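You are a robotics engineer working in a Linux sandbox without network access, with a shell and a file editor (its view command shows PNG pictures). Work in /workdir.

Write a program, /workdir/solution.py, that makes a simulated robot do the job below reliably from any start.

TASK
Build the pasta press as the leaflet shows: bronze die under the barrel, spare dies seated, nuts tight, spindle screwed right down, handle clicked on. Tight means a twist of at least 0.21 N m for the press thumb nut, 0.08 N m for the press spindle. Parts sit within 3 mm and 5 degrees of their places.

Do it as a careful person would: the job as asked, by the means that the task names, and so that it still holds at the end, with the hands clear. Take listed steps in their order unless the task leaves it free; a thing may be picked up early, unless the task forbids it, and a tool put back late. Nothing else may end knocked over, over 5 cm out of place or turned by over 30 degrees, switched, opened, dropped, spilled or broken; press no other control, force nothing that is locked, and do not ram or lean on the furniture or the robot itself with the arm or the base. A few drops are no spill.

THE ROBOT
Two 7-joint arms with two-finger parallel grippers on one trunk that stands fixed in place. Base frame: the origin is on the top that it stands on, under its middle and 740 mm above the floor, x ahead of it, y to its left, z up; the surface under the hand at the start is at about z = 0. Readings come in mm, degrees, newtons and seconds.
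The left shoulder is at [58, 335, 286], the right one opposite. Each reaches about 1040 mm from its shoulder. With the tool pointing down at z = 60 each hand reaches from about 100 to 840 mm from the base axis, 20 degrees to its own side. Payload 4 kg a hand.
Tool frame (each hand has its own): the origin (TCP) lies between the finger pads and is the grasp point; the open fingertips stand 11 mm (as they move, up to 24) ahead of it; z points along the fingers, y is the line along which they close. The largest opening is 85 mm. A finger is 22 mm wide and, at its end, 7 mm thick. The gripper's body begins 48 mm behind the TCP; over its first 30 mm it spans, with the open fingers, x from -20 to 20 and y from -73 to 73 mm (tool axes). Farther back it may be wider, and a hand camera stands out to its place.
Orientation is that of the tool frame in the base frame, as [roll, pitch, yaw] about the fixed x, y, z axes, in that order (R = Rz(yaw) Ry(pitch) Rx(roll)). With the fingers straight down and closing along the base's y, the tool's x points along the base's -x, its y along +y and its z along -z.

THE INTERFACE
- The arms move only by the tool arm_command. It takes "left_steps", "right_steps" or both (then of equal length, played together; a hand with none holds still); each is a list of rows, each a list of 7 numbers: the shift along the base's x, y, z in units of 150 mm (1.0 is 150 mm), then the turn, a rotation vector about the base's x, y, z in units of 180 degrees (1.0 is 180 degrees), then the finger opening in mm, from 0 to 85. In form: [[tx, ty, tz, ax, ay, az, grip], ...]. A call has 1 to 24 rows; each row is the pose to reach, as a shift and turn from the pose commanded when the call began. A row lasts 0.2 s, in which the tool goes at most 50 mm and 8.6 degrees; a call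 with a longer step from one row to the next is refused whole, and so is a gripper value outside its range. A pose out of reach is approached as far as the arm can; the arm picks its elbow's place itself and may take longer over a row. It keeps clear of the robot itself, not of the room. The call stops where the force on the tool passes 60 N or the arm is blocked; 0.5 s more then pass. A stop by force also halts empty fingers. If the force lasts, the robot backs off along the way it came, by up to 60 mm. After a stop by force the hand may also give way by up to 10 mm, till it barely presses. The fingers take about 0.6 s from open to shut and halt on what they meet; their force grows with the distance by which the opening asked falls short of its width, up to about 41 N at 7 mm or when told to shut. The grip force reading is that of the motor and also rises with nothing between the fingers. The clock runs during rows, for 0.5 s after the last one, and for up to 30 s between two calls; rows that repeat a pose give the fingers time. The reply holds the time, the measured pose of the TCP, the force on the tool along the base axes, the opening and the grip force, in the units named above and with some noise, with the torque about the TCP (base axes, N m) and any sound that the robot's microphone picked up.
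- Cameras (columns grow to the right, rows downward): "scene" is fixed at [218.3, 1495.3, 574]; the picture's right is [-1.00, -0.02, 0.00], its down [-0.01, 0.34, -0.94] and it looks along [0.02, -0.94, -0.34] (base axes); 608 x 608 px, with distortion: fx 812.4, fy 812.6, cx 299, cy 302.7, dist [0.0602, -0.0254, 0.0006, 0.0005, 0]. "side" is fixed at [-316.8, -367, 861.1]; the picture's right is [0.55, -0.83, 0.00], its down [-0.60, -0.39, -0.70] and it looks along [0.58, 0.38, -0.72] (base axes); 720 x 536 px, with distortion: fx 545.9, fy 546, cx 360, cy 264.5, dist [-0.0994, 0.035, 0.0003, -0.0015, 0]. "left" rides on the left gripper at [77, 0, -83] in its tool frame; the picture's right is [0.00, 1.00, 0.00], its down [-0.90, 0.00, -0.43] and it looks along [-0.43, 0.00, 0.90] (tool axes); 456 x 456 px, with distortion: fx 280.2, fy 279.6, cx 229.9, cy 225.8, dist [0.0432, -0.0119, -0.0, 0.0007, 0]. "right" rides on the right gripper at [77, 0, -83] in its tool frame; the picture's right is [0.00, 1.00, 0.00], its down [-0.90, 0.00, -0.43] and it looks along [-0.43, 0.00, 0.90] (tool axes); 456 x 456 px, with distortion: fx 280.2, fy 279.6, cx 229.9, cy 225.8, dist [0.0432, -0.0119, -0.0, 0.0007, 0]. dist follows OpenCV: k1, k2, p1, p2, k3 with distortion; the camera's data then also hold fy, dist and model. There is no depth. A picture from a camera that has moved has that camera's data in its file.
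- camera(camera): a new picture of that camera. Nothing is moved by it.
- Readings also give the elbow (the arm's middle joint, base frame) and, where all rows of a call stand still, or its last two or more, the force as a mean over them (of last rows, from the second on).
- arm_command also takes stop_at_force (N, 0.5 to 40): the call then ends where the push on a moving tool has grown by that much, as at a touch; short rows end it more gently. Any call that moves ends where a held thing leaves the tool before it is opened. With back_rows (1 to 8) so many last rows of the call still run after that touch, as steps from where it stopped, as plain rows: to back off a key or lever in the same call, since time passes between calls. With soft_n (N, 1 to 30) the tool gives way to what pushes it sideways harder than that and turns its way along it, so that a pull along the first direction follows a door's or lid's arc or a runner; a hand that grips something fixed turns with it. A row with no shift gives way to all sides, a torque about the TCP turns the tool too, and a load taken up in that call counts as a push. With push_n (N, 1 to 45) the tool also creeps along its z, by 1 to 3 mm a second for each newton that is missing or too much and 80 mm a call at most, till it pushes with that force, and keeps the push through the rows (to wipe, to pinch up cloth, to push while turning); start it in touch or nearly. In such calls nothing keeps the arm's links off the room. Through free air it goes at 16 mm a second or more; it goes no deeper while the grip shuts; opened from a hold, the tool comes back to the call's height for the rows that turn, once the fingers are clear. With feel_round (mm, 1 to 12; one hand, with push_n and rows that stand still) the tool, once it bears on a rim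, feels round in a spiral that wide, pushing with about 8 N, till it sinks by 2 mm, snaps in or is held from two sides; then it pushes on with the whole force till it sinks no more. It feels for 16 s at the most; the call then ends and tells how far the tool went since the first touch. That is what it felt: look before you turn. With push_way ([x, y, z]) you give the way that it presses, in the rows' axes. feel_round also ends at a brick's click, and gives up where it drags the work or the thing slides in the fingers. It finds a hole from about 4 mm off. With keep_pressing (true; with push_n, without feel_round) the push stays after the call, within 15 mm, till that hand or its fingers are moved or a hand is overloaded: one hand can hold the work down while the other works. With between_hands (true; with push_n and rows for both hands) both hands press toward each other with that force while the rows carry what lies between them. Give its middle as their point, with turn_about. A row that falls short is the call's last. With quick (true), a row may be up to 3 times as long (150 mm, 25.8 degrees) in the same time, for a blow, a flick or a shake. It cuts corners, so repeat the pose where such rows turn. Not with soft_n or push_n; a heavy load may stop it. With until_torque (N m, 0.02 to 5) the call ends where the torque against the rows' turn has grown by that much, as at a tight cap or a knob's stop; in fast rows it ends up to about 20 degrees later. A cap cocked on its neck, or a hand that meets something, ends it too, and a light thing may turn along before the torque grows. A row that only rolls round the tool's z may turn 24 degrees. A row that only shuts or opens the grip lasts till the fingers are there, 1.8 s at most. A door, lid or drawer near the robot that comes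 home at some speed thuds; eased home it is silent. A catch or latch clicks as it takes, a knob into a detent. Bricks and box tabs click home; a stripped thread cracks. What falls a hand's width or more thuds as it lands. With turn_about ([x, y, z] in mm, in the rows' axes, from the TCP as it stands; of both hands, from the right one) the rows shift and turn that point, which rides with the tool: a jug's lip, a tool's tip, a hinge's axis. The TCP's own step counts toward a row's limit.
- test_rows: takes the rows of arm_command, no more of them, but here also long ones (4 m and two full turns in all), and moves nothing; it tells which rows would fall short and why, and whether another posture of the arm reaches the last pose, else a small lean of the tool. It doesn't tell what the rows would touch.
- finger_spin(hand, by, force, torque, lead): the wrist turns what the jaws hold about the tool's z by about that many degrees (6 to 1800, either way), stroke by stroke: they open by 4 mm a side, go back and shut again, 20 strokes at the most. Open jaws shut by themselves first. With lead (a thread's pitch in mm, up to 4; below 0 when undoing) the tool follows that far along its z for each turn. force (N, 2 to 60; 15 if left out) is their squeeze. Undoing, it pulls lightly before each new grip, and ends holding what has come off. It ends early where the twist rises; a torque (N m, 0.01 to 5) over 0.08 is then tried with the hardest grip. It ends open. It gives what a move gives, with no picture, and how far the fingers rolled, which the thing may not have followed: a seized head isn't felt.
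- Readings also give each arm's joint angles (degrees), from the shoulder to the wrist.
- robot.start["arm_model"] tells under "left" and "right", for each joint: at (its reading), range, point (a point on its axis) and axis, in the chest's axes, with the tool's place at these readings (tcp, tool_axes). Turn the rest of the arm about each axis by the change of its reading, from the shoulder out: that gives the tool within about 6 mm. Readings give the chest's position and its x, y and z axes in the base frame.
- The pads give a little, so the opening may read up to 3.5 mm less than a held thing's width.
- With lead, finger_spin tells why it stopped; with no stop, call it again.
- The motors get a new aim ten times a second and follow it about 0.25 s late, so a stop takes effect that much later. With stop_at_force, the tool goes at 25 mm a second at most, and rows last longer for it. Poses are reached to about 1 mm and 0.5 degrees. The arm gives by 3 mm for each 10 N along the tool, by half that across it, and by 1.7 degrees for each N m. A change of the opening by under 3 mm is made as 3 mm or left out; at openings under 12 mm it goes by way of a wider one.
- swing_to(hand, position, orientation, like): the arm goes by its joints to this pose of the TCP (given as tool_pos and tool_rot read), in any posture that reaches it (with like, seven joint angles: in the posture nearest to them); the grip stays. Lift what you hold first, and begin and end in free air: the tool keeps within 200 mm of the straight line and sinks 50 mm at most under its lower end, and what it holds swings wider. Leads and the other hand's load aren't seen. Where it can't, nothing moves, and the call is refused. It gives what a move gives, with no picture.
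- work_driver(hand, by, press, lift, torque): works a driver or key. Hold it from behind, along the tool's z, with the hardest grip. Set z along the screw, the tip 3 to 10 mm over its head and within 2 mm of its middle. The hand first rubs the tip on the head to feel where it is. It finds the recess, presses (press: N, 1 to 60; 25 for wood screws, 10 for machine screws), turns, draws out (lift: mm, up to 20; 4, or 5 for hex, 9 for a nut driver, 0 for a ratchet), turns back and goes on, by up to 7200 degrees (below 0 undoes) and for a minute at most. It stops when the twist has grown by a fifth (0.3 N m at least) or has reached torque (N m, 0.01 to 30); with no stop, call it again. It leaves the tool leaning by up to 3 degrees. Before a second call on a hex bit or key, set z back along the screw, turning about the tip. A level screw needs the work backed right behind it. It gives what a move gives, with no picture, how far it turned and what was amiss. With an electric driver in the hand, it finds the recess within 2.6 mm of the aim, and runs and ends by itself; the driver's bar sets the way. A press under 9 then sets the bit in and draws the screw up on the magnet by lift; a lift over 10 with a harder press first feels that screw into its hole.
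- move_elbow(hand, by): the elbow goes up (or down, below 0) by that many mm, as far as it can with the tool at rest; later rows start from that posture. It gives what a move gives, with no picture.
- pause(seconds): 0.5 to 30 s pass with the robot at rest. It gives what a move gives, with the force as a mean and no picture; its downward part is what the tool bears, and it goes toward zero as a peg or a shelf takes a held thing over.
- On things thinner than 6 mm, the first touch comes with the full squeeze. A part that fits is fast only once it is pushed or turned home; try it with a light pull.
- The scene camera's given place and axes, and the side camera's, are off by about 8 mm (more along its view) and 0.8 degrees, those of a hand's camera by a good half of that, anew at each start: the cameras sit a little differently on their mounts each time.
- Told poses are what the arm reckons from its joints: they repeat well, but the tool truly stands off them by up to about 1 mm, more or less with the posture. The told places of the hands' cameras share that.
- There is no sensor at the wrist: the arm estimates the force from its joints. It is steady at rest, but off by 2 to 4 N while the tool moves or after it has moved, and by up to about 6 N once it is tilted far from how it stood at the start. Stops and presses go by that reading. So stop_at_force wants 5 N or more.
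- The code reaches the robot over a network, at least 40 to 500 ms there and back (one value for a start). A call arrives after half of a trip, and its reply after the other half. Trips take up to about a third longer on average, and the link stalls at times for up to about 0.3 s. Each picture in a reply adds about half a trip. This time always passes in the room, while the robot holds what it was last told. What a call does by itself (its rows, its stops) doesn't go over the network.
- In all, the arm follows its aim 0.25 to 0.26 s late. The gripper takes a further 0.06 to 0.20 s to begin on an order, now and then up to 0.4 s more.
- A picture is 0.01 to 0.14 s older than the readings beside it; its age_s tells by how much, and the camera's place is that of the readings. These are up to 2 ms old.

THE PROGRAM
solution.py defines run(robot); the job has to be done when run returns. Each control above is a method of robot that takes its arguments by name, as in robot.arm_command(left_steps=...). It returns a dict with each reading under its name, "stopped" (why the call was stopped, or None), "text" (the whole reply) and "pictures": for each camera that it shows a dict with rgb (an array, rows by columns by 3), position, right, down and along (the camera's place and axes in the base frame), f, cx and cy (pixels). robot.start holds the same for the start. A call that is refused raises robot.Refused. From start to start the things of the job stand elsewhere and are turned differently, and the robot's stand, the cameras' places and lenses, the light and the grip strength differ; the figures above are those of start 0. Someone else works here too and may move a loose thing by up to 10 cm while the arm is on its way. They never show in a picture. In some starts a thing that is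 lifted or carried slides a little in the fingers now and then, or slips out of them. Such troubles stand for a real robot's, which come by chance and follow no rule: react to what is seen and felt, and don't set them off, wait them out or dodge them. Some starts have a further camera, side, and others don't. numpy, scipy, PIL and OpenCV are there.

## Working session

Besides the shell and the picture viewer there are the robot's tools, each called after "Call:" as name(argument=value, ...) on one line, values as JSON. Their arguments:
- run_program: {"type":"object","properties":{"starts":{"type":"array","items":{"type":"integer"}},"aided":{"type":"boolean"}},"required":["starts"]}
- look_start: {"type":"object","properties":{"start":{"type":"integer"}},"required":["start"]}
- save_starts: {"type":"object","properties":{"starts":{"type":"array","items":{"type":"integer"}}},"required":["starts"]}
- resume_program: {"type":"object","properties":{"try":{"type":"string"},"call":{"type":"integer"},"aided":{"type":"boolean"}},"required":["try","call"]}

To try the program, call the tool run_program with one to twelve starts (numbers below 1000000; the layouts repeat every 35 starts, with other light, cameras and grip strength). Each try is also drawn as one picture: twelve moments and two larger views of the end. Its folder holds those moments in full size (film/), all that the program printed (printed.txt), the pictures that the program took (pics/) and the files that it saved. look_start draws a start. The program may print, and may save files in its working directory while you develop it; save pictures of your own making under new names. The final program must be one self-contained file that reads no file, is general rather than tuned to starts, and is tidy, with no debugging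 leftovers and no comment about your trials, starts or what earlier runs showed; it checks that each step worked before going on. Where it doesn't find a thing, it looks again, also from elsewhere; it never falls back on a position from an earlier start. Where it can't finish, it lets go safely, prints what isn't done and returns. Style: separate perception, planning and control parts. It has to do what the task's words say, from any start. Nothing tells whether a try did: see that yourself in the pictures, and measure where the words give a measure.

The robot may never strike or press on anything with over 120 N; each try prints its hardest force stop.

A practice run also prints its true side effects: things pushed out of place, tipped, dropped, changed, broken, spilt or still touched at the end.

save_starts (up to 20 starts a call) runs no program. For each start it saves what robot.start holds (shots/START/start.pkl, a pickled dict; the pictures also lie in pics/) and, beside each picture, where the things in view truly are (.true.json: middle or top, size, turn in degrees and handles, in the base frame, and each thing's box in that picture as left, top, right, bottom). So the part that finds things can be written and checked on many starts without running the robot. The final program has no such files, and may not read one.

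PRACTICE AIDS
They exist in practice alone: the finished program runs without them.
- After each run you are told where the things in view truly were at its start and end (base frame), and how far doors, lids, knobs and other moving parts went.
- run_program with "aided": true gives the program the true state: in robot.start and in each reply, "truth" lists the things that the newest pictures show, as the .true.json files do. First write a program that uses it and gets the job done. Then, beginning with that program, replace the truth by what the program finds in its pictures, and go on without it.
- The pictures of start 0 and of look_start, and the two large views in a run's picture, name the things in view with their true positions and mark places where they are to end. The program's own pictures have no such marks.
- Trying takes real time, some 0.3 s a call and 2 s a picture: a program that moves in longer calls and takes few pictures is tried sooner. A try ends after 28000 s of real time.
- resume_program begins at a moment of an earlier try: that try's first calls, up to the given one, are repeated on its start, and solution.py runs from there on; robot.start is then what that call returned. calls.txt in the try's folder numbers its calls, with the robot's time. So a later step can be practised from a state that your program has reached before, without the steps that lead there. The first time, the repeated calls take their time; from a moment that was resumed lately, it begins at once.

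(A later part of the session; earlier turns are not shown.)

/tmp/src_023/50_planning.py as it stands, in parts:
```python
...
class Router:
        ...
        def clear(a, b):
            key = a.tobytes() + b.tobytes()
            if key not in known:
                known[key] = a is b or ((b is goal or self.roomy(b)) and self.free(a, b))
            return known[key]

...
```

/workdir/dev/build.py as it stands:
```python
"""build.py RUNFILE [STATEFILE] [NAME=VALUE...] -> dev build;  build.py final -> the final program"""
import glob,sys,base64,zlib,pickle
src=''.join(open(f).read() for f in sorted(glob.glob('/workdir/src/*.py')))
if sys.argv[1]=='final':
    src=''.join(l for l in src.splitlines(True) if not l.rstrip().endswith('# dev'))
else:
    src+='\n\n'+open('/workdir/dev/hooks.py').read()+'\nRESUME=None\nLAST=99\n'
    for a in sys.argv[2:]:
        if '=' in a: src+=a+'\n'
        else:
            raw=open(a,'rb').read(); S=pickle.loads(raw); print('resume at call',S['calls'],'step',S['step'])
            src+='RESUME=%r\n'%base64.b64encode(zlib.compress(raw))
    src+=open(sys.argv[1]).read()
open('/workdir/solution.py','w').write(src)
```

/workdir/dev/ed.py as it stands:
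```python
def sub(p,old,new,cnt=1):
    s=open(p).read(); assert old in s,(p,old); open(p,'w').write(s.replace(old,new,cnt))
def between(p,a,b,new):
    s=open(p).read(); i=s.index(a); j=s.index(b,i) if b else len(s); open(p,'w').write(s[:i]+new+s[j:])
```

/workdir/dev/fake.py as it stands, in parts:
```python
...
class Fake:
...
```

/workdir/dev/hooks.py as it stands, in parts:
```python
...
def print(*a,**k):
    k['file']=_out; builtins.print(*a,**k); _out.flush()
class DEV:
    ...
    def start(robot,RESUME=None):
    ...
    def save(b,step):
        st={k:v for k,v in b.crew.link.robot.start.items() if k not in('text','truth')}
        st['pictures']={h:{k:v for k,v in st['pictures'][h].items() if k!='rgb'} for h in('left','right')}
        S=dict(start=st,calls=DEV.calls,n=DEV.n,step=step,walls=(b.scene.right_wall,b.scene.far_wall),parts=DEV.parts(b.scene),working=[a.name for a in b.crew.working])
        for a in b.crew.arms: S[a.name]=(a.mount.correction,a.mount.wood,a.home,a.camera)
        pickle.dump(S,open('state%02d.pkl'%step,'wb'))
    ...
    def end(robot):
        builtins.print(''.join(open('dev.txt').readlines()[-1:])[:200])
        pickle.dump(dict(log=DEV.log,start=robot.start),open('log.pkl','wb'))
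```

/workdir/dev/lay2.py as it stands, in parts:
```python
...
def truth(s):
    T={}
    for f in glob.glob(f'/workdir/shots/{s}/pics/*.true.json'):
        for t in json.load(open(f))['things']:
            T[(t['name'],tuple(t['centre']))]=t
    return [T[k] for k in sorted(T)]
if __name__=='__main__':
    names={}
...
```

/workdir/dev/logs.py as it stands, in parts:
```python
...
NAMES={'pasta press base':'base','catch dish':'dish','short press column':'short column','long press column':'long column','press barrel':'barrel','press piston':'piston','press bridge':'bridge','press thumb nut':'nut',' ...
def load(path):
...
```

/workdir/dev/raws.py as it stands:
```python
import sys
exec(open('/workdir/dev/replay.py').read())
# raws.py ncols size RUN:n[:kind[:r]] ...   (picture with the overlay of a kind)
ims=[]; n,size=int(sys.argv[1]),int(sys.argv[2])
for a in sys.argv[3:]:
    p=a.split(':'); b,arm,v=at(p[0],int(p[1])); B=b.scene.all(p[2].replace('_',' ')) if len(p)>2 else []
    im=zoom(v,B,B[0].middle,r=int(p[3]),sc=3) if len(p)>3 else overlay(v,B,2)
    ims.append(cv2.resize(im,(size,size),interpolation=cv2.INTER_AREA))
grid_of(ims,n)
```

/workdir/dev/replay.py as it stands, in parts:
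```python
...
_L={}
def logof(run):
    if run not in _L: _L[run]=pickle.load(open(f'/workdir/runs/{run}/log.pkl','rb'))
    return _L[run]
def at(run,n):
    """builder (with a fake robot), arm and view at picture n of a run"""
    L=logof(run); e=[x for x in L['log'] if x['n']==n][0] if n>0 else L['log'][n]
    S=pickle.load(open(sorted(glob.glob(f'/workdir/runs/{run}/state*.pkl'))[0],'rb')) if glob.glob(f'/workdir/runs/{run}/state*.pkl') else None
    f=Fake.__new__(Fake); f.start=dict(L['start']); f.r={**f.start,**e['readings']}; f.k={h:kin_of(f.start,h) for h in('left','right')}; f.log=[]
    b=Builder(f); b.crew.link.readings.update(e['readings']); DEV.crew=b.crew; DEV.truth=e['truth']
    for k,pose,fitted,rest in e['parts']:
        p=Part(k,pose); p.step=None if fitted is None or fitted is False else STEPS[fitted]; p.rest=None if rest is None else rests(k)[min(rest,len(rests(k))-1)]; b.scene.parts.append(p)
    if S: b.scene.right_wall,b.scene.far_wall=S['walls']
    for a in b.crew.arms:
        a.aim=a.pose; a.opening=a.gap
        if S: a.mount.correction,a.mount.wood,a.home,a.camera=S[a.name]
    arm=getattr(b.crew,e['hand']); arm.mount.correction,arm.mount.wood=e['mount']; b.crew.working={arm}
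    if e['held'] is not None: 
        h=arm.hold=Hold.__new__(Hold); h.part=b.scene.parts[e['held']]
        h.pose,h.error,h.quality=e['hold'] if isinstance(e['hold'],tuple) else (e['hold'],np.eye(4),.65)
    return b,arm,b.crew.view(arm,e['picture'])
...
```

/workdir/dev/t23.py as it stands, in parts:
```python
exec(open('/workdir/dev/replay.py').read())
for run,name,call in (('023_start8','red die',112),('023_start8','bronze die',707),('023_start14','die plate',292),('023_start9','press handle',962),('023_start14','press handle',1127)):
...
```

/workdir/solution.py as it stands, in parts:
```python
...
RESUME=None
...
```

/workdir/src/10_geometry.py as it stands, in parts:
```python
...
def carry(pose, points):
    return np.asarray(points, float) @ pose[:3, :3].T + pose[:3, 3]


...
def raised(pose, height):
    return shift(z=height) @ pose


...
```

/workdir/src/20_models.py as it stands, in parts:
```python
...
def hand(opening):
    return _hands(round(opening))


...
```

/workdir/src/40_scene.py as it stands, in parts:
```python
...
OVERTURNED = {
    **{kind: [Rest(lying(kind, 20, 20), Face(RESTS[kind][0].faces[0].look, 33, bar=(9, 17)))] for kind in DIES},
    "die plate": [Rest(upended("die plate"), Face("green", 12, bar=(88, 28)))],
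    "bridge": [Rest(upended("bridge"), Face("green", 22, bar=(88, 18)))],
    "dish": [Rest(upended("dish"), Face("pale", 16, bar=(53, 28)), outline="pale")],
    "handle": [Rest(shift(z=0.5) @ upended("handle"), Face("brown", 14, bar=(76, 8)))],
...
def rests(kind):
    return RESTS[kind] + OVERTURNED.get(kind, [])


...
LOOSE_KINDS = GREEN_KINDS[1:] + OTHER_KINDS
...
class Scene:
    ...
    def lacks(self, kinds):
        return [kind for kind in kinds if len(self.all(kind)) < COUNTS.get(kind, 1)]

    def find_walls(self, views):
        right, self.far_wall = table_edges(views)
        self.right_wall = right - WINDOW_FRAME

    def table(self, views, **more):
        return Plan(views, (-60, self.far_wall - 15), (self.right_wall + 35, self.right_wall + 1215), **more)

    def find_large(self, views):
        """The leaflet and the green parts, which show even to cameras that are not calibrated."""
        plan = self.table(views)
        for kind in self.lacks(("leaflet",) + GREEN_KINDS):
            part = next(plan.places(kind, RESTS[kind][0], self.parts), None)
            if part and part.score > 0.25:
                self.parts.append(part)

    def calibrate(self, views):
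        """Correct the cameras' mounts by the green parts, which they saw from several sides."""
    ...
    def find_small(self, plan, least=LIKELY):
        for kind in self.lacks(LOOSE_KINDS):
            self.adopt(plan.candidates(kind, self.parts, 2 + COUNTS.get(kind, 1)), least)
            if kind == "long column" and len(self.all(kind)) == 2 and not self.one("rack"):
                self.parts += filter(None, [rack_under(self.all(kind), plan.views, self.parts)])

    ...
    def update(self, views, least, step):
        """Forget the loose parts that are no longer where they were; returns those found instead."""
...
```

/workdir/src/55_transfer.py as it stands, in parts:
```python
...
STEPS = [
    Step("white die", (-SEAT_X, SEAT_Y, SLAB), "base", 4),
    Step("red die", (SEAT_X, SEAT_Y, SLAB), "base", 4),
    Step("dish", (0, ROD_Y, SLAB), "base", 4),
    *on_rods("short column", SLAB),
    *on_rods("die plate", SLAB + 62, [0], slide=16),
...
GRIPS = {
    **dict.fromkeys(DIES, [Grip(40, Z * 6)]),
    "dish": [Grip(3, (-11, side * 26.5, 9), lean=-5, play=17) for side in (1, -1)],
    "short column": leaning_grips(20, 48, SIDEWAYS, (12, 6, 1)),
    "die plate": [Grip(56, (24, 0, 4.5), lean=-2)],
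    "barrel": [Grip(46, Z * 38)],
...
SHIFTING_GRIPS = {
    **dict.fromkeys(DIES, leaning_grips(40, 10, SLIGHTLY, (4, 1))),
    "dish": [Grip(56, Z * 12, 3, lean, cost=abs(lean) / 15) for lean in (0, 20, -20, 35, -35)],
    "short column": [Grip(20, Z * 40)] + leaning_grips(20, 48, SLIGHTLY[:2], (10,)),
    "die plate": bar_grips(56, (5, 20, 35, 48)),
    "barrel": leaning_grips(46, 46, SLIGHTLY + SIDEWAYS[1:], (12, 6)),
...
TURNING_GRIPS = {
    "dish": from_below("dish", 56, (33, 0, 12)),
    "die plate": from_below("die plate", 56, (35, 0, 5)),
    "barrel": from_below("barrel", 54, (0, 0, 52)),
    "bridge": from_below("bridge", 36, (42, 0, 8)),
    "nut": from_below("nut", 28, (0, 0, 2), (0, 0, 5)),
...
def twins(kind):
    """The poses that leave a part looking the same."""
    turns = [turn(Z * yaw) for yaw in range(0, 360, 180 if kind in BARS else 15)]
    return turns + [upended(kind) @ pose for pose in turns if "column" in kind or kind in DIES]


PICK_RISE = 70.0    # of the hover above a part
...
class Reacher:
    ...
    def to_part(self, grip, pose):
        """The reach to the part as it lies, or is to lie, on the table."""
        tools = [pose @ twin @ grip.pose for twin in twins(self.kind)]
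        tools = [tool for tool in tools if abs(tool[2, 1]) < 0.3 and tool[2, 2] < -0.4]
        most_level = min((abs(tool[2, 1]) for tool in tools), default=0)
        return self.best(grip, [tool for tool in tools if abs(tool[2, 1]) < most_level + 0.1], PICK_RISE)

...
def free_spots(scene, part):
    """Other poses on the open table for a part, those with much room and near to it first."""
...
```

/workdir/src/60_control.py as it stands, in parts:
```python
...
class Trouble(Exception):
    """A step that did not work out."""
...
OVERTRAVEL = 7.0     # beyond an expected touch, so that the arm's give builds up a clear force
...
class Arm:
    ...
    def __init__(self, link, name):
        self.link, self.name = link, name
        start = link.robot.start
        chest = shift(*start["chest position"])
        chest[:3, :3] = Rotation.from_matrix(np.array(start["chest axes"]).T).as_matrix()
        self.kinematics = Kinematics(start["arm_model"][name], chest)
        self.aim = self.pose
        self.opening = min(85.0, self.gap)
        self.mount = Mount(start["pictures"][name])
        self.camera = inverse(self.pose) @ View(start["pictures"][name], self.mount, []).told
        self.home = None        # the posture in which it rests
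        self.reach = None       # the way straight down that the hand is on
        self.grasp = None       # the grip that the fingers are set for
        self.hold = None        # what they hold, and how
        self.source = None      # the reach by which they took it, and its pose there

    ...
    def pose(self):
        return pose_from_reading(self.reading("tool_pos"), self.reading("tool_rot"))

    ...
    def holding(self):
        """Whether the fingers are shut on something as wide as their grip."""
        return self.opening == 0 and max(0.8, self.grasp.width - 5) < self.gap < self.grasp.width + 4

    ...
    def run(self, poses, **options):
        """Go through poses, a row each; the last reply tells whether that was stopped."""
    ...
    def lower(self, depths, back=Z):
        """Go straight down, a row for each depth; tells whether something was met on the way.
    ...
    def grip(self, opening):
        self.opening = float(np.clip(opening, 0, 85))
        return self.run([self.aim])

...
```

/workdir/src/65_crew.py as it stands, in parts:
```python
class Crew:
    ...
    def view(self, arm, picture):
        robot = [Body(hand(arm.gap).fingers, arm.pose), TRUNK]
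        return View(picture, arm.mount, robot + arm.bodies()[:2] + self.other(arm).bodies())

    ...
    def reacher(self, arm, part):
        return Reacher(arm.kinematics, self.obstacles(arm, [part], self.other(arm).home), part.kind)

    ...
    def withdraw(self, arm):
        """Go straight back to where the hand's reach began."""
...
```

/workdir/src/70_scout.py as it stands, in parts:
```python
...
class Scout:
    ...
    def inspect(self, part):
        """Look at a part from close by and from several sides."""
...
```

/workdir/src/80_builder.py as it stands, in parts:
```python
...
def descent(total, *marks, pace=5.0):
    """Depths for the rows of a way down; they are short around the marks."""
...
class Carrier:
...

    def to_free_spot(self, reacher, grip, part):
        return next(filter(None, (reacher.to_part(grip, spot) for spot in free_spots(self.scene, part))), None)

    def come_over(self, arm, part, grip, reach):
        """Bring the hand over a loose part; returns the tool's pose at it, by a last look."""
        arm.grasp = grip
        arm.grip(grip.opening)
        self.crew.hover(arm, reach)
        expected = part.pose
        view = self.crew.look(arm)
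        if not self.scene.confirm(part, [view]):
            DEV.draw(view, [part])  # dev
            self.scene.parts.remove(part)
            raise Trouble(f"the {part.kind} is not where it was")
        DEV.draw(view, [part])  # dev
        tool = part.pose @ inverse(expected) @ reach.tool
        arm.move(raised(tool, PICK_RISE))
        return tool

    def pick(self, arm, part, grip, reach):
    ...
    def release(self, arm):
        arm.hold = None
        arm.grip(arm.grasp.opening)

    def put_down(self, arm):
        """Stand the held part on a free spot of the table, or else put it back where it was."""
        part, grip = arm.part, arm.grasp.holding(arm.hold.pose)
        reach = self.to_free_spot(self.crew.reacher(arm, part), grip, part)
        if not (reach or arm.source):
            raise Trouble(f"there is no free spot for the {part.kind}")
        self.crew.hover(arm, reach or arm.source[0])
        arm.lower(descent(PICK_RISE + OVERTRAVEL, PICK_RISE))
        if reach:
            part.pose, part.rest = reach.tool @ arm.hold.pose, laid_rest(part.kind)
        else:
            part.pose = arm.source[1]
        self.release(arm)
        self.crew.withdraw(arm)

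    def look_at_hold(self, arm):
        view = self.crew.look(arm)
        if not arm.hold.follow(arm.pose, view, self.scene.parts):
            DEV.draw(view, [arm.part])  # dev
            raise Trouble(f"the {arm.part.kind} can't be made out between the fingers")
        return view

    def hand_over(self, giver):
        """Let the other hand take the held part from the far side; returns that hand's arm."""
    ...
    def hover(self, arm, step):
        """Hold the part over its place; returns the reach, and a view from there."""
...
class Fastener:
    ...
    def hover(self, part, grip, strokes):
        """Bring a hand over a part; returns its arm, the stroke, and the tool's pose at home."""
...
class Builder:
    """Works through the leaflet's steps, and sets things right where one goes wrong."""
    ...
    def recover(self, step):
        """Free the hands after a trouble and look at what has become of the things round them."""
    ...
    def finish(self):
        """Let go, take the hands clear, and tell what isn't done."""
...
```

```bash
cd /workdir && cat > dev/surv.py <<'E'
# replay of the survey on logged pictures
exec(open('/workdir/dev/replay.py').read())
import resource,io,contextlib
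def survey(run):
    L=logof(run); S=pickle.load(open(f'/workdir/runs/{run}/state00.pkl','rb'))
    f=Fake.__new__(Fake); f.start=dict(L['start']); f.r=dict(f.start); b=Builder(f); crew,sc=b.crew,b.scene; DEV.crew=crew
    views=[crew.view(a,L['start']['pictures'][a.name]) for a in crew.arms]; T={}
    E=[e for e in L['log'] if e['n']<=S['n']]
    for e in E:
        crew.link.readings.update(e['readings']); views.append(crew.view(getattr(crew,e['hand']),e['picture']))
    _L.clear()
    t=time.time(); sc.find_walls(views[:10]); sc.find_large(views[:10]); q=sc.calibrate(views); sc.find_small(sc.table(views))
    s=int(run.split('start')[1]); TP=truth(s%35); DEV.truth=TP
    out=[]
    for p in sc.parts:
        if p.kind in LOOSE_KINDS:
            Ts=[t for t in TP if DEV.NAMES.get(t['name'],t['name'])==p.kind]
            if not Ts: out.append(p.kind+'?'); continue
            tt=min(Ts,key=lambda t:np.linalg.norm(p.middle-t['centre'])); e=p.middle-tt['centre']
            if np.abs(e).max()>1.2 or p.score<.15 or p.kind=='spindle': out.append(f"{p.kind} r{rests(p.kind).index(p.rest)} s{p.score:.2f} q{getattr(p,'quality',0):.2f} e{e.round(1)} tilt{tt['tilt']}/{np.degrees(np.arccos(p.pose[2,2])):.0f}")
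    print(run,len(views),'%.0fs'%(time.time()-t),'q%.2f'%q,'mem',resource.getrusage(0).ru_maxrss//1024,sc.lacks(LOOSE_KINDS),' | '.join(out),flush=True)
    return b,views
if __name__=='__main__':
    from multiprocessing import Pool
    def f(r): survey(r)
    with Pool(2,maxtasksperchild=1) as P: P.map(f,sys.argv[1:],1)
E
time OMP_NUM_THREADS=1 python3 dev/surv.py 023_start{4,5,6,7,8,9,10,11,12,14} 2>&1 | tail -40
```

```text
023_start4 18 32s q0.69 mem 309 [] handle? | long column r1 s0.38 q0.68 e[-1.5  1.2  0. ] tilt0/0 | long column r1 s0.37 q0.72 e[-1.9  1.   0. ] tilt0/0 | bronze die r0 s0.34 q0.62 e[-1.3 -0.2 -0.5] tilt0/0 | piston r0 s0.33 q0.61 e[-1.5  1.1 -0.5] tilt0/0 | white die r0 s0.54 q0.63 e[-1.4  0.3 -0.5] tilt0/0 | spindle r1 s0.35 q0.57 e[-2.3  0.5 -0.3] tilt93/93 | nut r0 s0.52 q0.64 e[-1.8  1.5 -0.5] tilt0/0
023_start5 18 40s q0.75 mem 280 [] dish r0 s0.47 q0.77 e[-0.3  2.3  0. ] tilt0/0 | handle? | red die r0 s0.52 q0.74 e[-0.4 -1.3 -0.5] tilt0/0 | spindle r0 s0.27 q0.49 e[-0.  -1.2  0. ] tilt84/84
023_start6 18 32s q0.72 mem 289 [] dish r0 s0.38 q0.75 e[ 0.1 -1.3  0. ] tilt0/0 | handle? | red die r0 s0.49 q0.65 e[-0.6 -1.4 -0.5] tilt0/0 | bronze die r0 s0.49 q0.75 e[ 0.  -1.4 -0.5] tilt0/0 | piston r0 s0.32 q0.64 e[-1.4 -0.9 -0.5] tilt0/0 | white die r0 s0.69 q0.78 e[ 0.4 -1.4 -0.5] tilt0/0 | spindle r0 s0.27 q0.49 e[ 0.  -0.5  0. ] tilt84/84 | nut r0 s0.74 q0.87 e[ 0.5 -1.3 -0.5] tilt0/0
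023_start7 18 35s q0.73 mem 254 [] handle? | spindle r0 s0.38 q0.61 e[-0.6  0.1 -0.8] tilt92/92
023_start8 18 33s q0.73 mem 270 [] handle? | red die r0 s0.51 q0.68 e[-1.8 -0.3 -0.5] tilt0/0 | spindle r0 s0.34 q0.60 e[-1.4 -0.5  0. ] tilt84/84
023_start9 18 33s q0.65 mem 292 [] dish r0 s0.42 q0.67 e[0.2 1.9 0. ] tilt0/0 | handle? | spindle r0 s0.24 q0.47 e[-0.5 -0.3  0. ] tilt84/84
023_start10 18 36s q0.73 mem 264 [] dish r0 s0.38 q0.64 e[0.7 2.1 0. ] tilt0/0 | handle? | bronze die r0 s0.13 q0.34 e[ 1.4  3.1 -0.5] tilt0/0 | white die r0 s0.62 q0.71 e[ 0.1 -1.2 -0.5] tilt0/0 | spindle r0 s0.38 q0.61 e[-0.4 -0.7  0. ] tilt84/84 | short column r0 s0.37 q0.48 e[ 0.4 -1.3  0. ] tilt0/0 | nut r0 s0.66 q0.85 e[ 0.2 -1.4 -0.5] tilt0/0
023_start11 18 30s q0.73 mem 291 [] dish r0 s0.40 q0.70 e[0.4 2.5 0. ] tilt0/0 | handle? | red die r0 s0.44 q0.63 e[-0.3 -1.3 -0.5] tilt0/0 | white die r0 s0.68 q0.77 e[-0.6 -1.4 -0.5] tilt0/0 | spindle r0 s0.34 q0.54 e[ 0.1 -0.6  0. ] tilt84/84
023_start12 18 35s q0.70 mem 278 [] handle? | spindle r0 s0.26 q0.42 e[-0.4  1.2  0. ] tilt84/84
023_start14 18 33s q0.69 mem 287 [] dish r0 s0.37 q0.64 e[-0.6  2.   0. ] tilt0/0 | handle? | red die r0 s0.39 q0.55 e[-1.4 -0.6 -0.5] tilt0/0 | spindle r0 s0.31 q0.51 e[-0.5  0.  -1.1] tilt93/93
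real	2m52.421s
user	5m8.557s
sys	0m6.319s
```

```bash
cd /workdir && cat > dev/run_flip.py <<'E'
def run(robot):
    global laid_rest
    b,first=DEV.start(robot,RESUME); c=b.carrier; upright=laid_rest
    try:
        if first is None: b.scout.survey(); DEV.save(b,0)
        for kind in KINDS:
            step=[s for s in STEPS if s.kind==kind][0]
            print('FLIP',kind,b.crew.link.readings['time_s'],'call',DEV.calls)
            usual=GRIPS[kind]
            try:
                plan=c.plan(kind,usual,c.to_same_spot)
                if not plan:
                    plan=c.plan(kind,usual+SHIFTING_GRIPS[kind],c.to_free_spot); c.pick(*plan); c.put_down(plan[0])
                    plan=c.plan(kind,usual,c.to_same_spot)
                c.pick(*plan); part=plan[1]
                GRIPS[kind]=TURNING_GRIPS[kind]; laid_rest=lambda k:OVERTURNED[k][0]
                try: c.put_down(c.hand_over(plan[0]))
                finally: GRIPS[kind]=usual; laid_rest=upright
                print('  overturned; n',DEV.n,'call',DEV.calls)
                b.scout.inspect(part)
                plan=c.plan(kind,TURNING_GRIPS[kind],c.to_same_spot)
                if not plan: raise Trouble('no turning plan')
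                c.pick(*plan); part=plan[1]; c.put_down(c.hand_over(plan[0]))
                print('  upright; n',DEV.n,'call',DEV.calls)
                b.scout.inspect(part)
            except Trouble as t:
                print('TROUBLE',t)
                try: b.recover(step)
                except Trouble as t: print('TROUBLE again',t)
        b.finish()
    except Exception: traceback.print_exc(file=_out); traceback.print_exc(file=__import__('sys').stdout)
    finally: DEV.end(robot)
E
ls runs/022_start0/*.pkl runs/014_start0/*.pkl runs/013_start0/*.pkl runs/012_start0/*.pkl 2>/dev/null | head -30; python3 dev/build.py dev/run_flip.py "KINDS=['nut','handle','bridge']"
```

```text
runs/012_start0/log.pkl
runs/013_start0/log.pkl
runs/013_start0/state00.pkl
runs/013_start0/state01.pkl
runs/013_start0/state02.pkl
runs/013_start0/state03.pkl
runs/014_start0/state00.pkl
runs/014_start0/state01.pkl
runs/014_start0/state02.pkl
runs/014_start0/state03.pkl
runs/014_start0/state04.pkl
runs/014_start0/state05.pkl
runs/014_start0/state06.pkl
runs/014_start0/state07.pkl
runs/014_start0/state08.pkl
runs/014_start0/state09.pkl
runs/014_start0/state10.pkl
runs/014_start0/state11.pkl
runs/014_start0/state12.pkl
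runs/022_start0/log.pkl
runs/022_start0/state13.pkl
runs/022_start0/state14.pkl
runs/022_start0/state15.pkl
```

Call:
run_program(starts=[0], aided=true)

```text
start 0: the program ran to its end; ended at 522 s after 230 calls; force stops 0; side effects: none; picture: runs/024_start0/film.png
truly, at the start (base frame, mm): pasta press base middle [279.0, 235.0, 110.0], turned 12.0 degrees; catch dish middle [452.0, 554.0, 12.0], turned -158.0 degrees; white die middle [172.0, 53.0, 8.0], turned 157.0 degrees; red die middle [276.0, -182.0, 8.0], turned 151.0 degrees; short press column middle [357.0, -165.0, 31.0], turned -69.0 degrees; long press column middle [435.0, -132.0, 60.0], turned -90.0 degrees; short press column middle [501.0, -102.0, 31.0], turned 87.0 degrees; long press column middle [435.0, -187.0, 60.0], turned -90.0 degrees; die plate middle [336.0, 416.0, 6.0], turned -145.0 degrees; bronze die middle [86.0, -101.0, 8.0], turned -117.0 degrees; press barrel middle [158.0, 520.0, 32.0], turned 127.0 degrees; press piston middle [630.0, -215.0, 38.0], turned 50.0 degrees; press bridge middle [510.0, 393.0, 11.0], turned -83.0 degrees; press thumb nut middle [254.0, -12.0, 8.0], turned -3.0 degrees; press thumb nut middle [342.0, -101.0, 8.0], turned -179.0 degrees; press spindle middle [435.0, -244.0, 52.0], turned -90.0 degrees
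truly, at the end (base frame, mm): pasta press base middle [279.0, 235.0, 110.0], turned 12.0 degrees; catch dish middle [452.0, 554.0, 12.0], turned -158.0 degrees; white die middle [172.0, 53.0, 8.0], turned 157.0 degrees; red die middle [276.0, -182.0, 8.0], turned 151.0 degrees; short press column middle [357.0, -165.0, 31.0], turned -69.0 degrees; long press column middle [435.0, -132.0, 60.0], turned -90.0 degrees; short press column middle [501.0, -102.0, 31.0], turned 87.0 degrees; long press column middle [435.0, -187.0, 60.0], turned -90.0 degrees; die plate middle [336.0, 416.0, 6.0], turned -145.0 degrees; bronze die middle [86.0, -101.0, 8.0], turned -117.0 degrees; press barrel middle [158.0, 520.0, 32.0], turned 127.0 degrees; press piston middle [630.0, -215.0, 38.0], turned 50.0 degrees; press bridge middle [218.0, -63.0, 11.0], turned 180.0 degrees; press thumb nut middle [319.0, 57.0, 8.0], turned 176.0 degrees; press thumb nut middle [342.0, -101.0, 8.0], turned -179.0 degrees; press spindle middle [435.0, -244.0, 52.0], turned -90.0 degrees
Not done: white die, red die, dish, short column, short column, die plate, bronze die, barrel, piston, long column, long column, bridge, nut, nut, spindle, handle
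```

```bash
cd /workdir; cat runs/024_start0/dev.txt | cut -c1-260
```

```text
survey 0.61 []
FLIP nut 157.1 call 53
  plan left 35.0 cost 0.0 [ 60.  29.  -0. 114.   0.  37.  -0.]
    confirm nut 0.77 0.88 [ 0.2 -0.4  0. ] err[-0.5  0.6 -0.5]
    hold 0.79 [-0.1  0.5 -0. ] bias [-0.9  0.1  1.1] [-0.  -0.3 -0. ] err[-0.9  0.3 -0.5]
    held 0.75 of 0.79 [-0.5  0.2  1.3] [-0.  -0.8  0. ] SLID err[ 0.7 -1.6  0.1] tilt90
    meet [460. 130. 250.] [-16.  51.  -1. 113. -75.  94. -16.] [   6.   50.    0.  115.  -95.   88. -105.]
    taker False [ 0.1 -0.5 -0.2]
  overturned; n 21 call 90
    anew [(1, 0, 0.46, 0.56), (0, 0, 0.34, 0.44), (1, 14, 0.17, 0.27), (2, 0, 0.14, 0.23), (2, 0, 0.14, 0.22)] ['err[-0.2 -0.8 -0.5] tilt180']
  plan right 37.5 cost 0.0 [ 57.  37.  -0.  96.  -0.  47. -12.]
    confirm nut 0.72 0.88 [-0.1  0.9  0. ] err[-0.3  0.  -0.5] tilt180
    hold 0.57 [-0.6 -0.9 -0. ] bias [-0.2 -0.2  0.4] [-0.  -0.9 -0. ] err[-0.3  0.4 -0.5] tilt180
    held 0.53 of 0.57 [-0.4 -0.   0.4] [-0. -0.  0.] err[ 0.6 -0.7  0.3] tilt90
    meet [460.  -0. 250.] [  2.  50.  -1. 115. -92.  88. -14.] [ -12.   51.    0.  114.  -78.   93. -105.]
    taker False [-0.2 -0.  -0.1]
  upright; n 30 call 142
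    anew [(0, 0, 0.59, 0.72), (1, 0, 0.34, 0.41), (0, 14, 0.14, 0.2), (1, 14, 0.13, 0.18), (2, 0, 0.08, 0.13)] ['err[-0.6  1.1 -0.5]']
FLIP handle 378.1 call 154
  plan left 37.5 cost 0.0 [ 28.  35.   0.  99.   0.  46. 107.]
    confirm handle 0.33 0.74 [ 0.5 -0.4  0. ] 
    hold 0.4 [-0.4  0.2 -0. ] bias [-0.6  0.  -0.5] [ 0.  -1.5  0.2] 
    held 0.56 of 0.4 [ 0.4 -0.1  0.5] [ 0.   0.7 -0.1] 
    meet [460.  -0. 250.] [  2.  50.  -1. 116. -92.  88. -14.] [ -8.  28.   0. 111. -72.  82. 140.]
    taker False [0.4 0.2 0.5]
TROUBLE there is no free spot for the handle
   recover right [460.3 -26.7 300.4] 16.8 t 435.4 call 188
TROUBLE again there is no free spot for the handle
FLIP bridge 436.5 call 189
  plan left 37.5 cost 0.0 [ -8.  34.   0. 102.   0.  43.  91.]
    confirm bridge 0.51 0.65 [-0.3 -0.2  0. ] err[-1.6  0.8 -0. ] yaw-0.4
    hold 0.49 [-0.8  0.2 -0. ] bias [-0.1  0.1  0.5] [ 0.  -0.3  0.1] err[-0.9  1.4  0. ] yaw-0.2
    held 0.56 of 0.49 [-0.7  0.1  1.3] [ 0.  -0.3 -0.2] SLID err[-1.8 -1.1 -0.7] yaw0.5 tilt90
    meet [460. 130. 250.] [-16.  51.  -1. 113. -75.  93. 119.] [  13.   71.    0.  130. -110.  111.  -27.]
    TEXT heard: thud
TROUBLE the handle has slipped out of the fingers
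   recover left [460.3 129.7 249.9] 36.0 t 472.7 call 211
    q 0.51 879    press [-0.8  0.9] 0.02 err[-1.9  1.9  0. ] yaw0.0
    found [] lacks ['handle']
Not done: white die, red die, dish, short column, short column, die plate, bronze die, barrel, piston, long column, long column, bridge, nut, nut, spindle, handle
```

View /workdir/runs/024_start0/film.png

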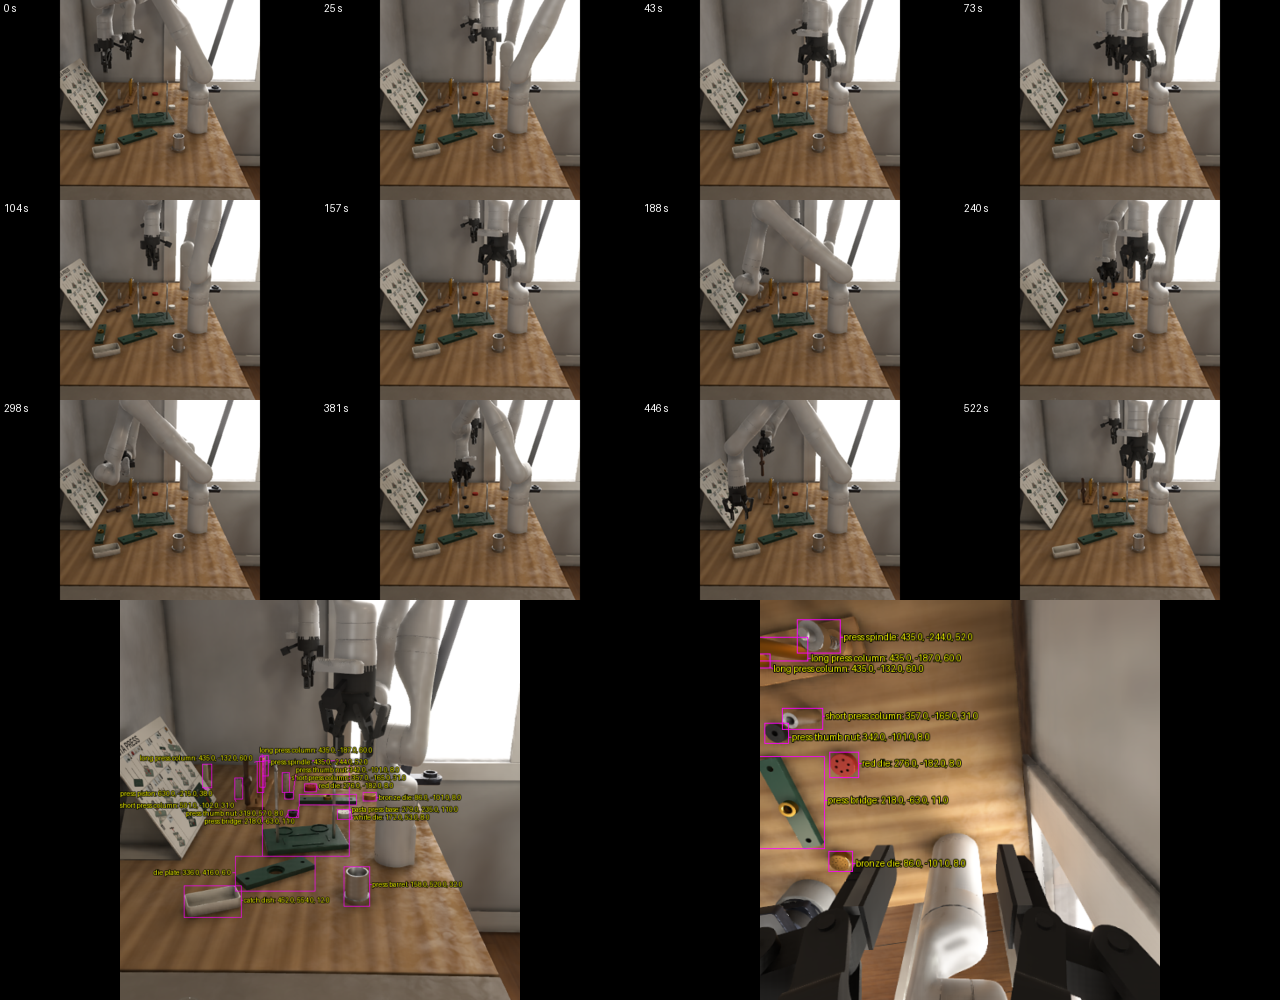

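```bash
cd /workdir && cat > dev/t24.py <<'E'
exec(open('/workdir/dev/replay.py').read())
L=logof('024_start0')['log']
print([(e['n'],e['call'],e['hand']) for e in L if e['n']>33])
E
python3 dev/t24.py && python3 dev/raws.py 4 400 024_start0:{19,20,21,38,39,43,44,45}
```

```text
[(34, 154, 'left'), (35, 159, 'left'), (36, 169, 'left'), (37, 174, 'left'), (38, 182, 'right'), (39, 188, 'right'), (40, 195, 'left'), (41, 205, 'left'), (42, 210, 'left'), (43, 222, 'left'), (44, 225, 'left'), (45, 228, 'left')]
```

View /workdir/view/a.png

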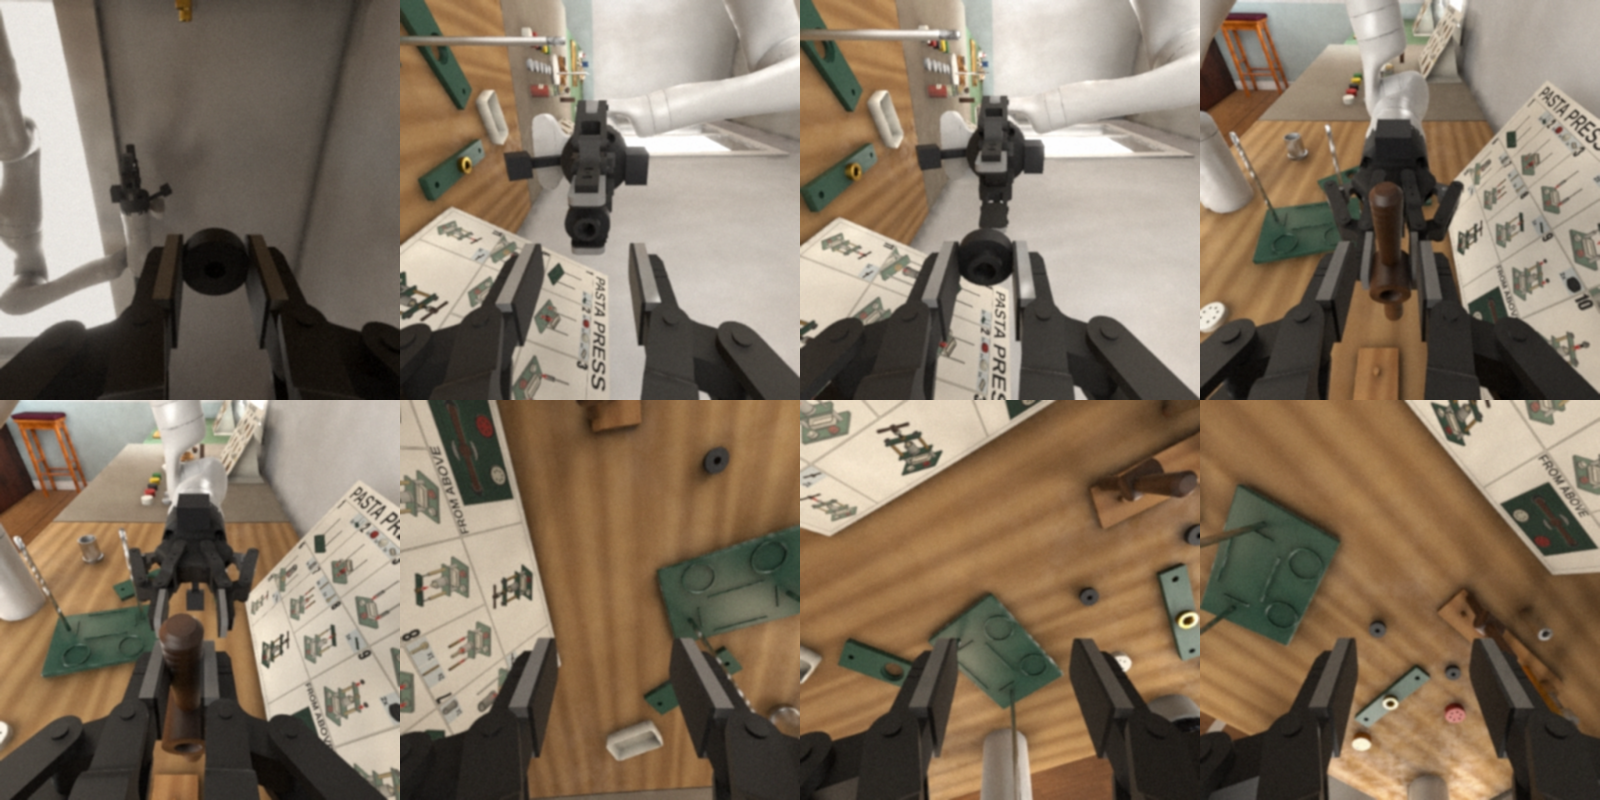

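```bash
cd /workdir && cat > dev/t24.py <<'E'
exec(open('/workdir/dev/replay.py').read())
b,arm,v=at('024_start0',39)
part=arm.part; grip=TURNING_GRIPS['handle'][0].holding(arm.hold.pose)
laid_rest=lambda k:OVERTURNED[k][0]
spots=free_spots(b.scene,part); print(len(spots))
for t in twins('handle'):
    tool=spots[0]@t@grip.pose; print(tool.round(2), carry(tool,hand(grip.width).whole.hull)[:,2].min())
E
python3 dev/t24.py
```

```text
9
[[ -0.95  -0.     0.31 170.27]
 [ -0.     1.    -0.   -61.72]
 [ -0.31  -0.    -0.95  24.99]
 [  0.     0.     0.     1.  ]] -1.3931144221435972
[[  0.95   0.    -0.31 269.73]
 [  0.    -1.     0.   -62.28]
 [ -0.31  -0.    -0.95  24.99]
 [  0.     0.     0.     1.  ]] -1.3931144221435936
```

```bash
cd /workdir && cat > /tmp/e.py <<'E'
exec(open('/workdir/dev/ed.py').read())
p='/workdir/src/80_builder.py'
between(p,'    def to_free_spot(','    def come_over','''    def to_free_spot(self, reacher, grip, part, above=0.0):
        reaches = (reacher.to_part(grip, raised(spot, above)) for spot in free_spots(self.scene, part))
        return next(filter(None, reaches), None)

''')
between(p,'    def put_down(','    def look_at_hold','''    def put_down(self, arm):
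        """Stand the held part on a free spot of the table, or else put it back where it was."""
        part, grip, spare = arm.part, arm.grasp.holding(arm.hold.pose), 5.0
        reach = self.to_free_spot(self.crew.reacher(arm, part), grip, part, spare)
        if not (reach or arm.source):
            raise Trouble(f"there is no free spot for the {part.kind}")
        self.crew.hover(arm, reach or arm.source[0])
        depth = PICK_RISE + (spare if reach else 0)
        arm.lower(descent(depth + OVERTRAVEL, depth))
        if reach:
            part.pose, part.rest = raised(reach.tool @ arm.hold.pose, -spare), laid_rest(part.kind)
        else:
            part.pose = arm.source[1]
        self.release(arm)
        self.crew.withdraw(arm)

''')
E
python3 /tmp/e.py; python3 dev/build.py dev/run_flip.py runs/024_start0/state00.pkl "KINDS=['handle','bridge','die plate','dish','barrel']"
```

```text
resume at call 53 step 0
```

Call:
resume_program(try="024_start0", call=53, aided=true)

```text
start 0: the program ran to its end; ended at 1191 s after 455 calls; force stops 0; side effects: none; picture: runs/025_start0/film.png
truly, at the start (base frame, mm): pasta press base middle [279.0, 235.0, 110.0], turned 12.0 degrees; catch dish middle [452.0, 554.0, 12.0], turned -158.0 degrees; white die middle [172.0, 53.0, 8.0], turned 157.0 degrees; red die middle [276.0, -182.0, 8.0], turned 151.0 degrees; short press column middle [357.0, -165.0, 31.0], turned -69.0 degrees; long press column middle [435.0, -132.0, 60.0], turned -90.0 degrees; short press column middle [501.0, -102.0, 31.0], turned 87.0 degrees; long press column middle [435.0, -187.0, 60.0], turned -90.0 degrees; die plate middle [336.0, 416.0, 6.0], turned -145.0 degrees; bronze die middle [86.0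, -101.0, 8.0], turned -117.0 degrees; press barrel middle [158.0, 520.0, 32.0], turned 127.0 degrees; press piston middle [630.0, -215.0, 38.0], turned 50.0 degrees; press bridge middle [510.0, 393.0, 11.0], turned -83.0 degrees; press thumb nut middle [254.0, -12.0, 8.0], turned -3.0 degrees; press thumb nut middle [342.0, -101.0, 8.0], turned -179.0 degrees; press spindle middle [435.0, -244.0, 52.0], turned -90.0 degrees
truly, at the end (base frame, mm): pasta press base middle [279.0, 235.0, 110.0], turned 12.0 degrees; catch dish middle [459.0, 337.0, 12.0], turned -180.0 degrees; white die middle [172.0, 53.0, 8.0], turned 157.0 degrees; red die middle [276.0, -182.0, 8.0], turned 151.0 degrees; short press column middle [357.0, -165.0, 31.0], turned -69.0 degrees; long press column middle [435.0, -132.0, 60.0], turned -90.0 degrees; short press column middle [501.0, -102.0, 31.0], turned 87.0 degrees; long press column middle [435.0, -187.0, 60.0], turned -90.0 degrees; die plate middle [336.0, 416.0, 6.0], turned -145.0 degrees; bronze die middle [86.0, -101.0, 8.0], turned -117.0 degrees; press barrel middle [321.0, 17.0, 25.0], turned 21.0 degrees; press piston middle [630.0, -215.0, 38.0], turned 50.0 degrees; press bridge middle [284.0, 100.0, 18.0], turned 20.0 degrees; press thumb nut middle [254.0, -12.0, 8.0], turned -3.0 degrees; press thumb nut middle [342.0, -101.0, 8.0], turned -179.0 degrees; press spindle middle [435.0, -244.0, 52.0], turned -90.0 degrees
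Not done: white die, red die, dish, short column, short column, die plate, bronze die, barrel, piston, long column, long column, bridge, nut, nut, spindle, handle
```

```bash
cd /workdir && cat runs/025_start0/dev.txt | cut -c1-220
```

```text
FLIP handle 157.1 call 53
  plan left 36.0 cost 0.0 [ 28.  35.   0.  99.   0.  46. 107.]
    confirm handle 0.33 0.74 [ 0.6 -0.2  0. ] 
    hold 0.42 [-0.1  0.3 -0. ] bias [-0.9  0.3  0.2] [-0.  -3.1  0.4] 
    held 0.56 of 0.42 [ 0.3 -0.3  0.6] [ 0.   2.3 -0.3] SLID 
    meet [460.   0. 250.] [  2.  50.  -1. 116. -93.  89. -14.] [ -9.  30.   0. 112. -73.  83. 142.]
    taker False [-0.6 -0.2  0.1]
  overturned; n 21 call 94
    anew [(1, 0, 0.27, 0.39), (0, 0, 0.07, 0.12), (1, 14, 0.06, 0.12), (0, 14, 0.04, 0.1)] ['']
  plan left 36.0 cost 0.0 [ 25.  38.  -0.  95.   0.  48. -25.]
    confirm handle 0.45 0.46 [-0.5  0.1  0. ] 
    hold 0.59 [-0.3  0.8  0. ] bias [-0.3  0.4  1.1] [-0.   0.5 -0.1] 
    held 0.58 of 0.59 [-0.  -0.   0.3] [-0.   0.  -0.3] 
    meet [460.  -0. 250.] [   2.   50.   -0.  116.  -93.   89. -104.] [ -10.   53.    0.  106.  -80.   94. -111.]
    taker False [-0.8  0.2  0.5]
    REFUSED swing_to swing_to was refused: it found no way there; nothing moved {'position': [460.7, 118.3, 106.0], 'like': [48.0, 49.9, 0.0, 66.9, -0.2, 63.5, 132.1]} [-4.4, 52.5, -4.9, 106.7, -86.9, 86.9, -111.0]
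  upright; n 30 call 150
    anew [(0, 0, 0.26, 0.37), (1, 14, 0.2, 0.29), (1, 0, 0.19, 0.28), (0, 14, 0.07, 0.14)] ['']
FLIP bridge 406.4 call 162
  plan left 36.0 cost 0.0 [ -8.  34.   0. 102.   0.  43.  91.]
    confirm bridge 0.51 0.65 [-0.1  0.2  0. ] err[-1.3  1.2 -0. ] yaw-0.3
    hold 0.51 [-0. -0.  0.] bias [-0.4  0.3  1. ] [ 0.   0.2 -0.1] err[-1.   1.3  0. ] yaw-0.4
    held 0.57 of 0.51 [-0.3  0.5  0.7] [-0.  -0.1 -0.1] err[0.4 0.4 1.2] yaw-61.6 tilt90
    meet [460.   0. 250.] [  3.  50.  -0. 116. -93.  89. -14.] [ -9.  29.   0. 111. -71.  82. 140.]
    taker False [0.9 0.  0.2]
    early stop 10.3
  overturned; n 39 call 205
    anew [(1, 0, 0.4, 0.47), (1, 14, 0.1, 0.15), (0, 14, 0.08, 0.2), (0, 0, 0.07, 0.18)] ['err[-0.6  0.1  0. ] yaw-0.0 tilt180']
  plan right 37.5 cost 0.0 [-1. 40.  0. 88. -0. 52.  1.]
    confirm bridge 0.57 0.75 [0.2 0.5 0. ] err[-0.3  0.6  0. ] yaw0.1 tilt180
    hold 0.62 [ 0.1 -0.3  0. ] bias [ 0.2 -0.  -1.5] [-0.  -0.8  0. ] err[-0.2  0.6 -0.1] yaw0.8 tilt180
    held 0.71 of 0.62 [-0.1  0.   1.3] [-0.  -0.1  0.5] SLID err[-0.4  1.   0.3] yaw-0.6 tilt90
    meet [461. 130. 251.] [  20.   51.    0.  110. -109.   84.  118.] [-30.  56.   0. 110. -61.  97. 123.]
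    taker False [ 0.4 -0.  -0.3]
TROUBLE there is no free spot for the bridge
   recover left [430.9 166.4 221. ] 36.0 t 610.7 call 252
TROUBLE again there is no free spot for the bridge
FLIP die plate 612.0 call 253
  plan left 28.4 cost 0.0 [-18.  21.   0. 131.   1.  27. -18.]
    TEXT heard: thud
TROUBLE the bridge has slipped out of the fingers
   recover left [430.8 166.3 221.6] 71.0 t 613.2 call 254
    q 0.56 1295    press [-0.1  0.2] -0.06 err[-1.2  1.2  0. ] yaw-0.0
    found [] lacks ['bridge']
FLIP dish 640.3 call 267
  plan left 36.6 cost 0.0 [-35.  30.   0. 109.  -2.  36.  14.]
    confirm dish 0.72 1.0 [ 0.8 -5.6  0. ] err[-1.2 -0.1  0. ] yaw0.4
    hold 0.73 [ 0.1 -0.2  0. ] bias [-0.  -0.2 -0.2] [-0.  -0.1  0.1] err[-0.3  0.2 -0.1] yaw0.4
    held 0.43 search 0.68 of 0.73 [-2.7  0.8  1.6] [ 0.  1. -0.] SLID err[ 2.8 -1.3  1.8] yaw-1.3 tilt93
    meet [460.  -0. 250.] [  3.  50.   0. 116. -93.  89. -59.] [-13.  55.   0. 111. -74.  91. -58.]
    taker False [-0.1 -0.  -0.2]
  overturned; n 56 call 309
    anew [(1, 0, 0.43, 0.53), (0, 0, 0.43, 0.53), (1, 14, 0.12, 0.15), (0, 14, 0.12, 0.15)] ['err[-1.7  0.3  0. ] yaw-0.0 tilt180']
  plan right 37.5 cost 0.0 [-1. 40. -0. 89. -0. 51.  1.]
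    confirm dish 0.73 0.96 [1.9 0.3 0. ] err[0.2 0.6 0. ] yaw0.0 tilt180
    hold 0.65 [ 0.2 -0.2 -0. ] bias [-2.7 -0.5  2.2] [-0.  -1.   0.7] err[0.3 0.  0.1] yaw0.5 tilt180
    held 0.51 search 0.51 of 0.65 [ 0.2  0.1 -0.4] [-0.   0.5  0.7] err[ 0.  -0.2 -1.6] yaw40.4 tilt90
    meet [460.   0. 250.] [  3.  50.  -0. 115. -92.  89. -14.] [-12.  41.   0. 109. -77.  91. -28.]
    taker False [0.1 0.6 0.1]
  upright; n 65 call 363
    anew [(0, 0, 0.64, 0.85), (1, 0, 0.64, 0.85), (1, 14, 0.19, 0.24), (0, 14, 0.19, 0.24)] ['err[-0.7  1.   0. ] yaw0.3']
FLIP barrel 891.3 call 375
  plan left 33.8 cost 1.0 [-62.  17.   0. 130.   1.  48.   2.]
    confirm barrel 0.56 0.38 [ 1.2 -1.   0. ] err[ 0.2 -0.2  0. ]
    hold 0.53 [-0.3  0.4  0.1] bias [-1.2  0.1  0.7] [ 0.  -0.8  0. ] err[-0.5 -0.7  0. ]
  plan left 37.5 cost 0.0 [ 15.  29.  -0. 104.   0.  47. 135.]
    confirm barrel 0.62 0.46 [-1.1  1.1  0. ] err[-1.1  1.1  0. ]
    hold 0.5 [-0.7  1.   0. ] bias [-0.4  0.  -0.7] [-0.  -1.2 -0. ] err[-0.6  0.7  0. ]
    REFUSED swing_to swing_to was refused: it found no way there; nothing moved {'position': [460.0, 0.0, 250.0], 'like': [2.8, 50.3, 0.0, 115.8, -92.9, 89.3, -104.0]} [13.1, 29.0, -2.2, 104.0, 1.5, 47.0, 134.0]
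    held 0.37 search 0.37 of 0.5 [-0.8  0.2  0.6] [-0.   0.3  0. ] err[ 0.4  0.2 -0.9] tilt90
    meet [460.  -0. 250.] [   2.   50.   -1.  116.  -93.   89. -104.] [  1.  53.  25. 113. -80. 113. -12.]
    taker False [ 0.  -0.1  0.5]
  overturned; n 76 call 438
    anew [(2, 0, 0.33, 0.46), (0, 0, 0.1, 0.22), (0, 14, 0.07, 0.25), (2, 14, 0.06, 0.21), (1, 14, 0.04, 0.1)] ['err[-0.6 -0.6  0. ] tilt180']
  plan right 37.5 cost 0.0 [  -2.   33.   -0.   94.   -0.   53. -103.]
    confirm barrel 0.39 0.46 [ 0.7 -0.2  0. ] err[ 0.1 -0.8  0. ] tilt180
    hold 0.38 [ 0.1 -0.4  0. ] bias [ 0.5 -0.  -1. ] [ 0.  -0.6 -0. ] err[-0.4 -1.   0. ] tilt180
    held 0.45 of 0.38 [-0.6 -0.2  0.6] [-0.   0.7  0. ] err[-0.2 -0.6 -0.9] tilt90
    meet [460.  -0. 250.] [   2.   50.   -0.  115.  -92.   89. -104.] [-17.  51.   0. 113. -74.  95. 165.]
    taker False [-0.1 -0.  -0.2]
    early stop 42.3
  upright; n 85 call 491
    anew [(1, 0, 0.12, 0.22), (1, 14, 0.1, 0.17), (1, 14, 0.08, 0.15), (1, 0, 0.07, 0.12), (0, 14, 0.02, 0.1)] ['err[3.  0.6 0.2] tilt94']
Not done: white die, red die, dish, short column, short column, die plate, bronze die, barrel, piston, long column, long column, bridge, nut, nut, spindle, handle
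```

```bash
cd /workdir && python3 dev/raws.py 4 400 025_start0:{57:dish:80,58:dish:80,66:dish:80,67:dish:80,22:handle:100,23:handle:100,31:handle:100,32:handle:100,49,50,51,86}
```

```text
(no output)
```

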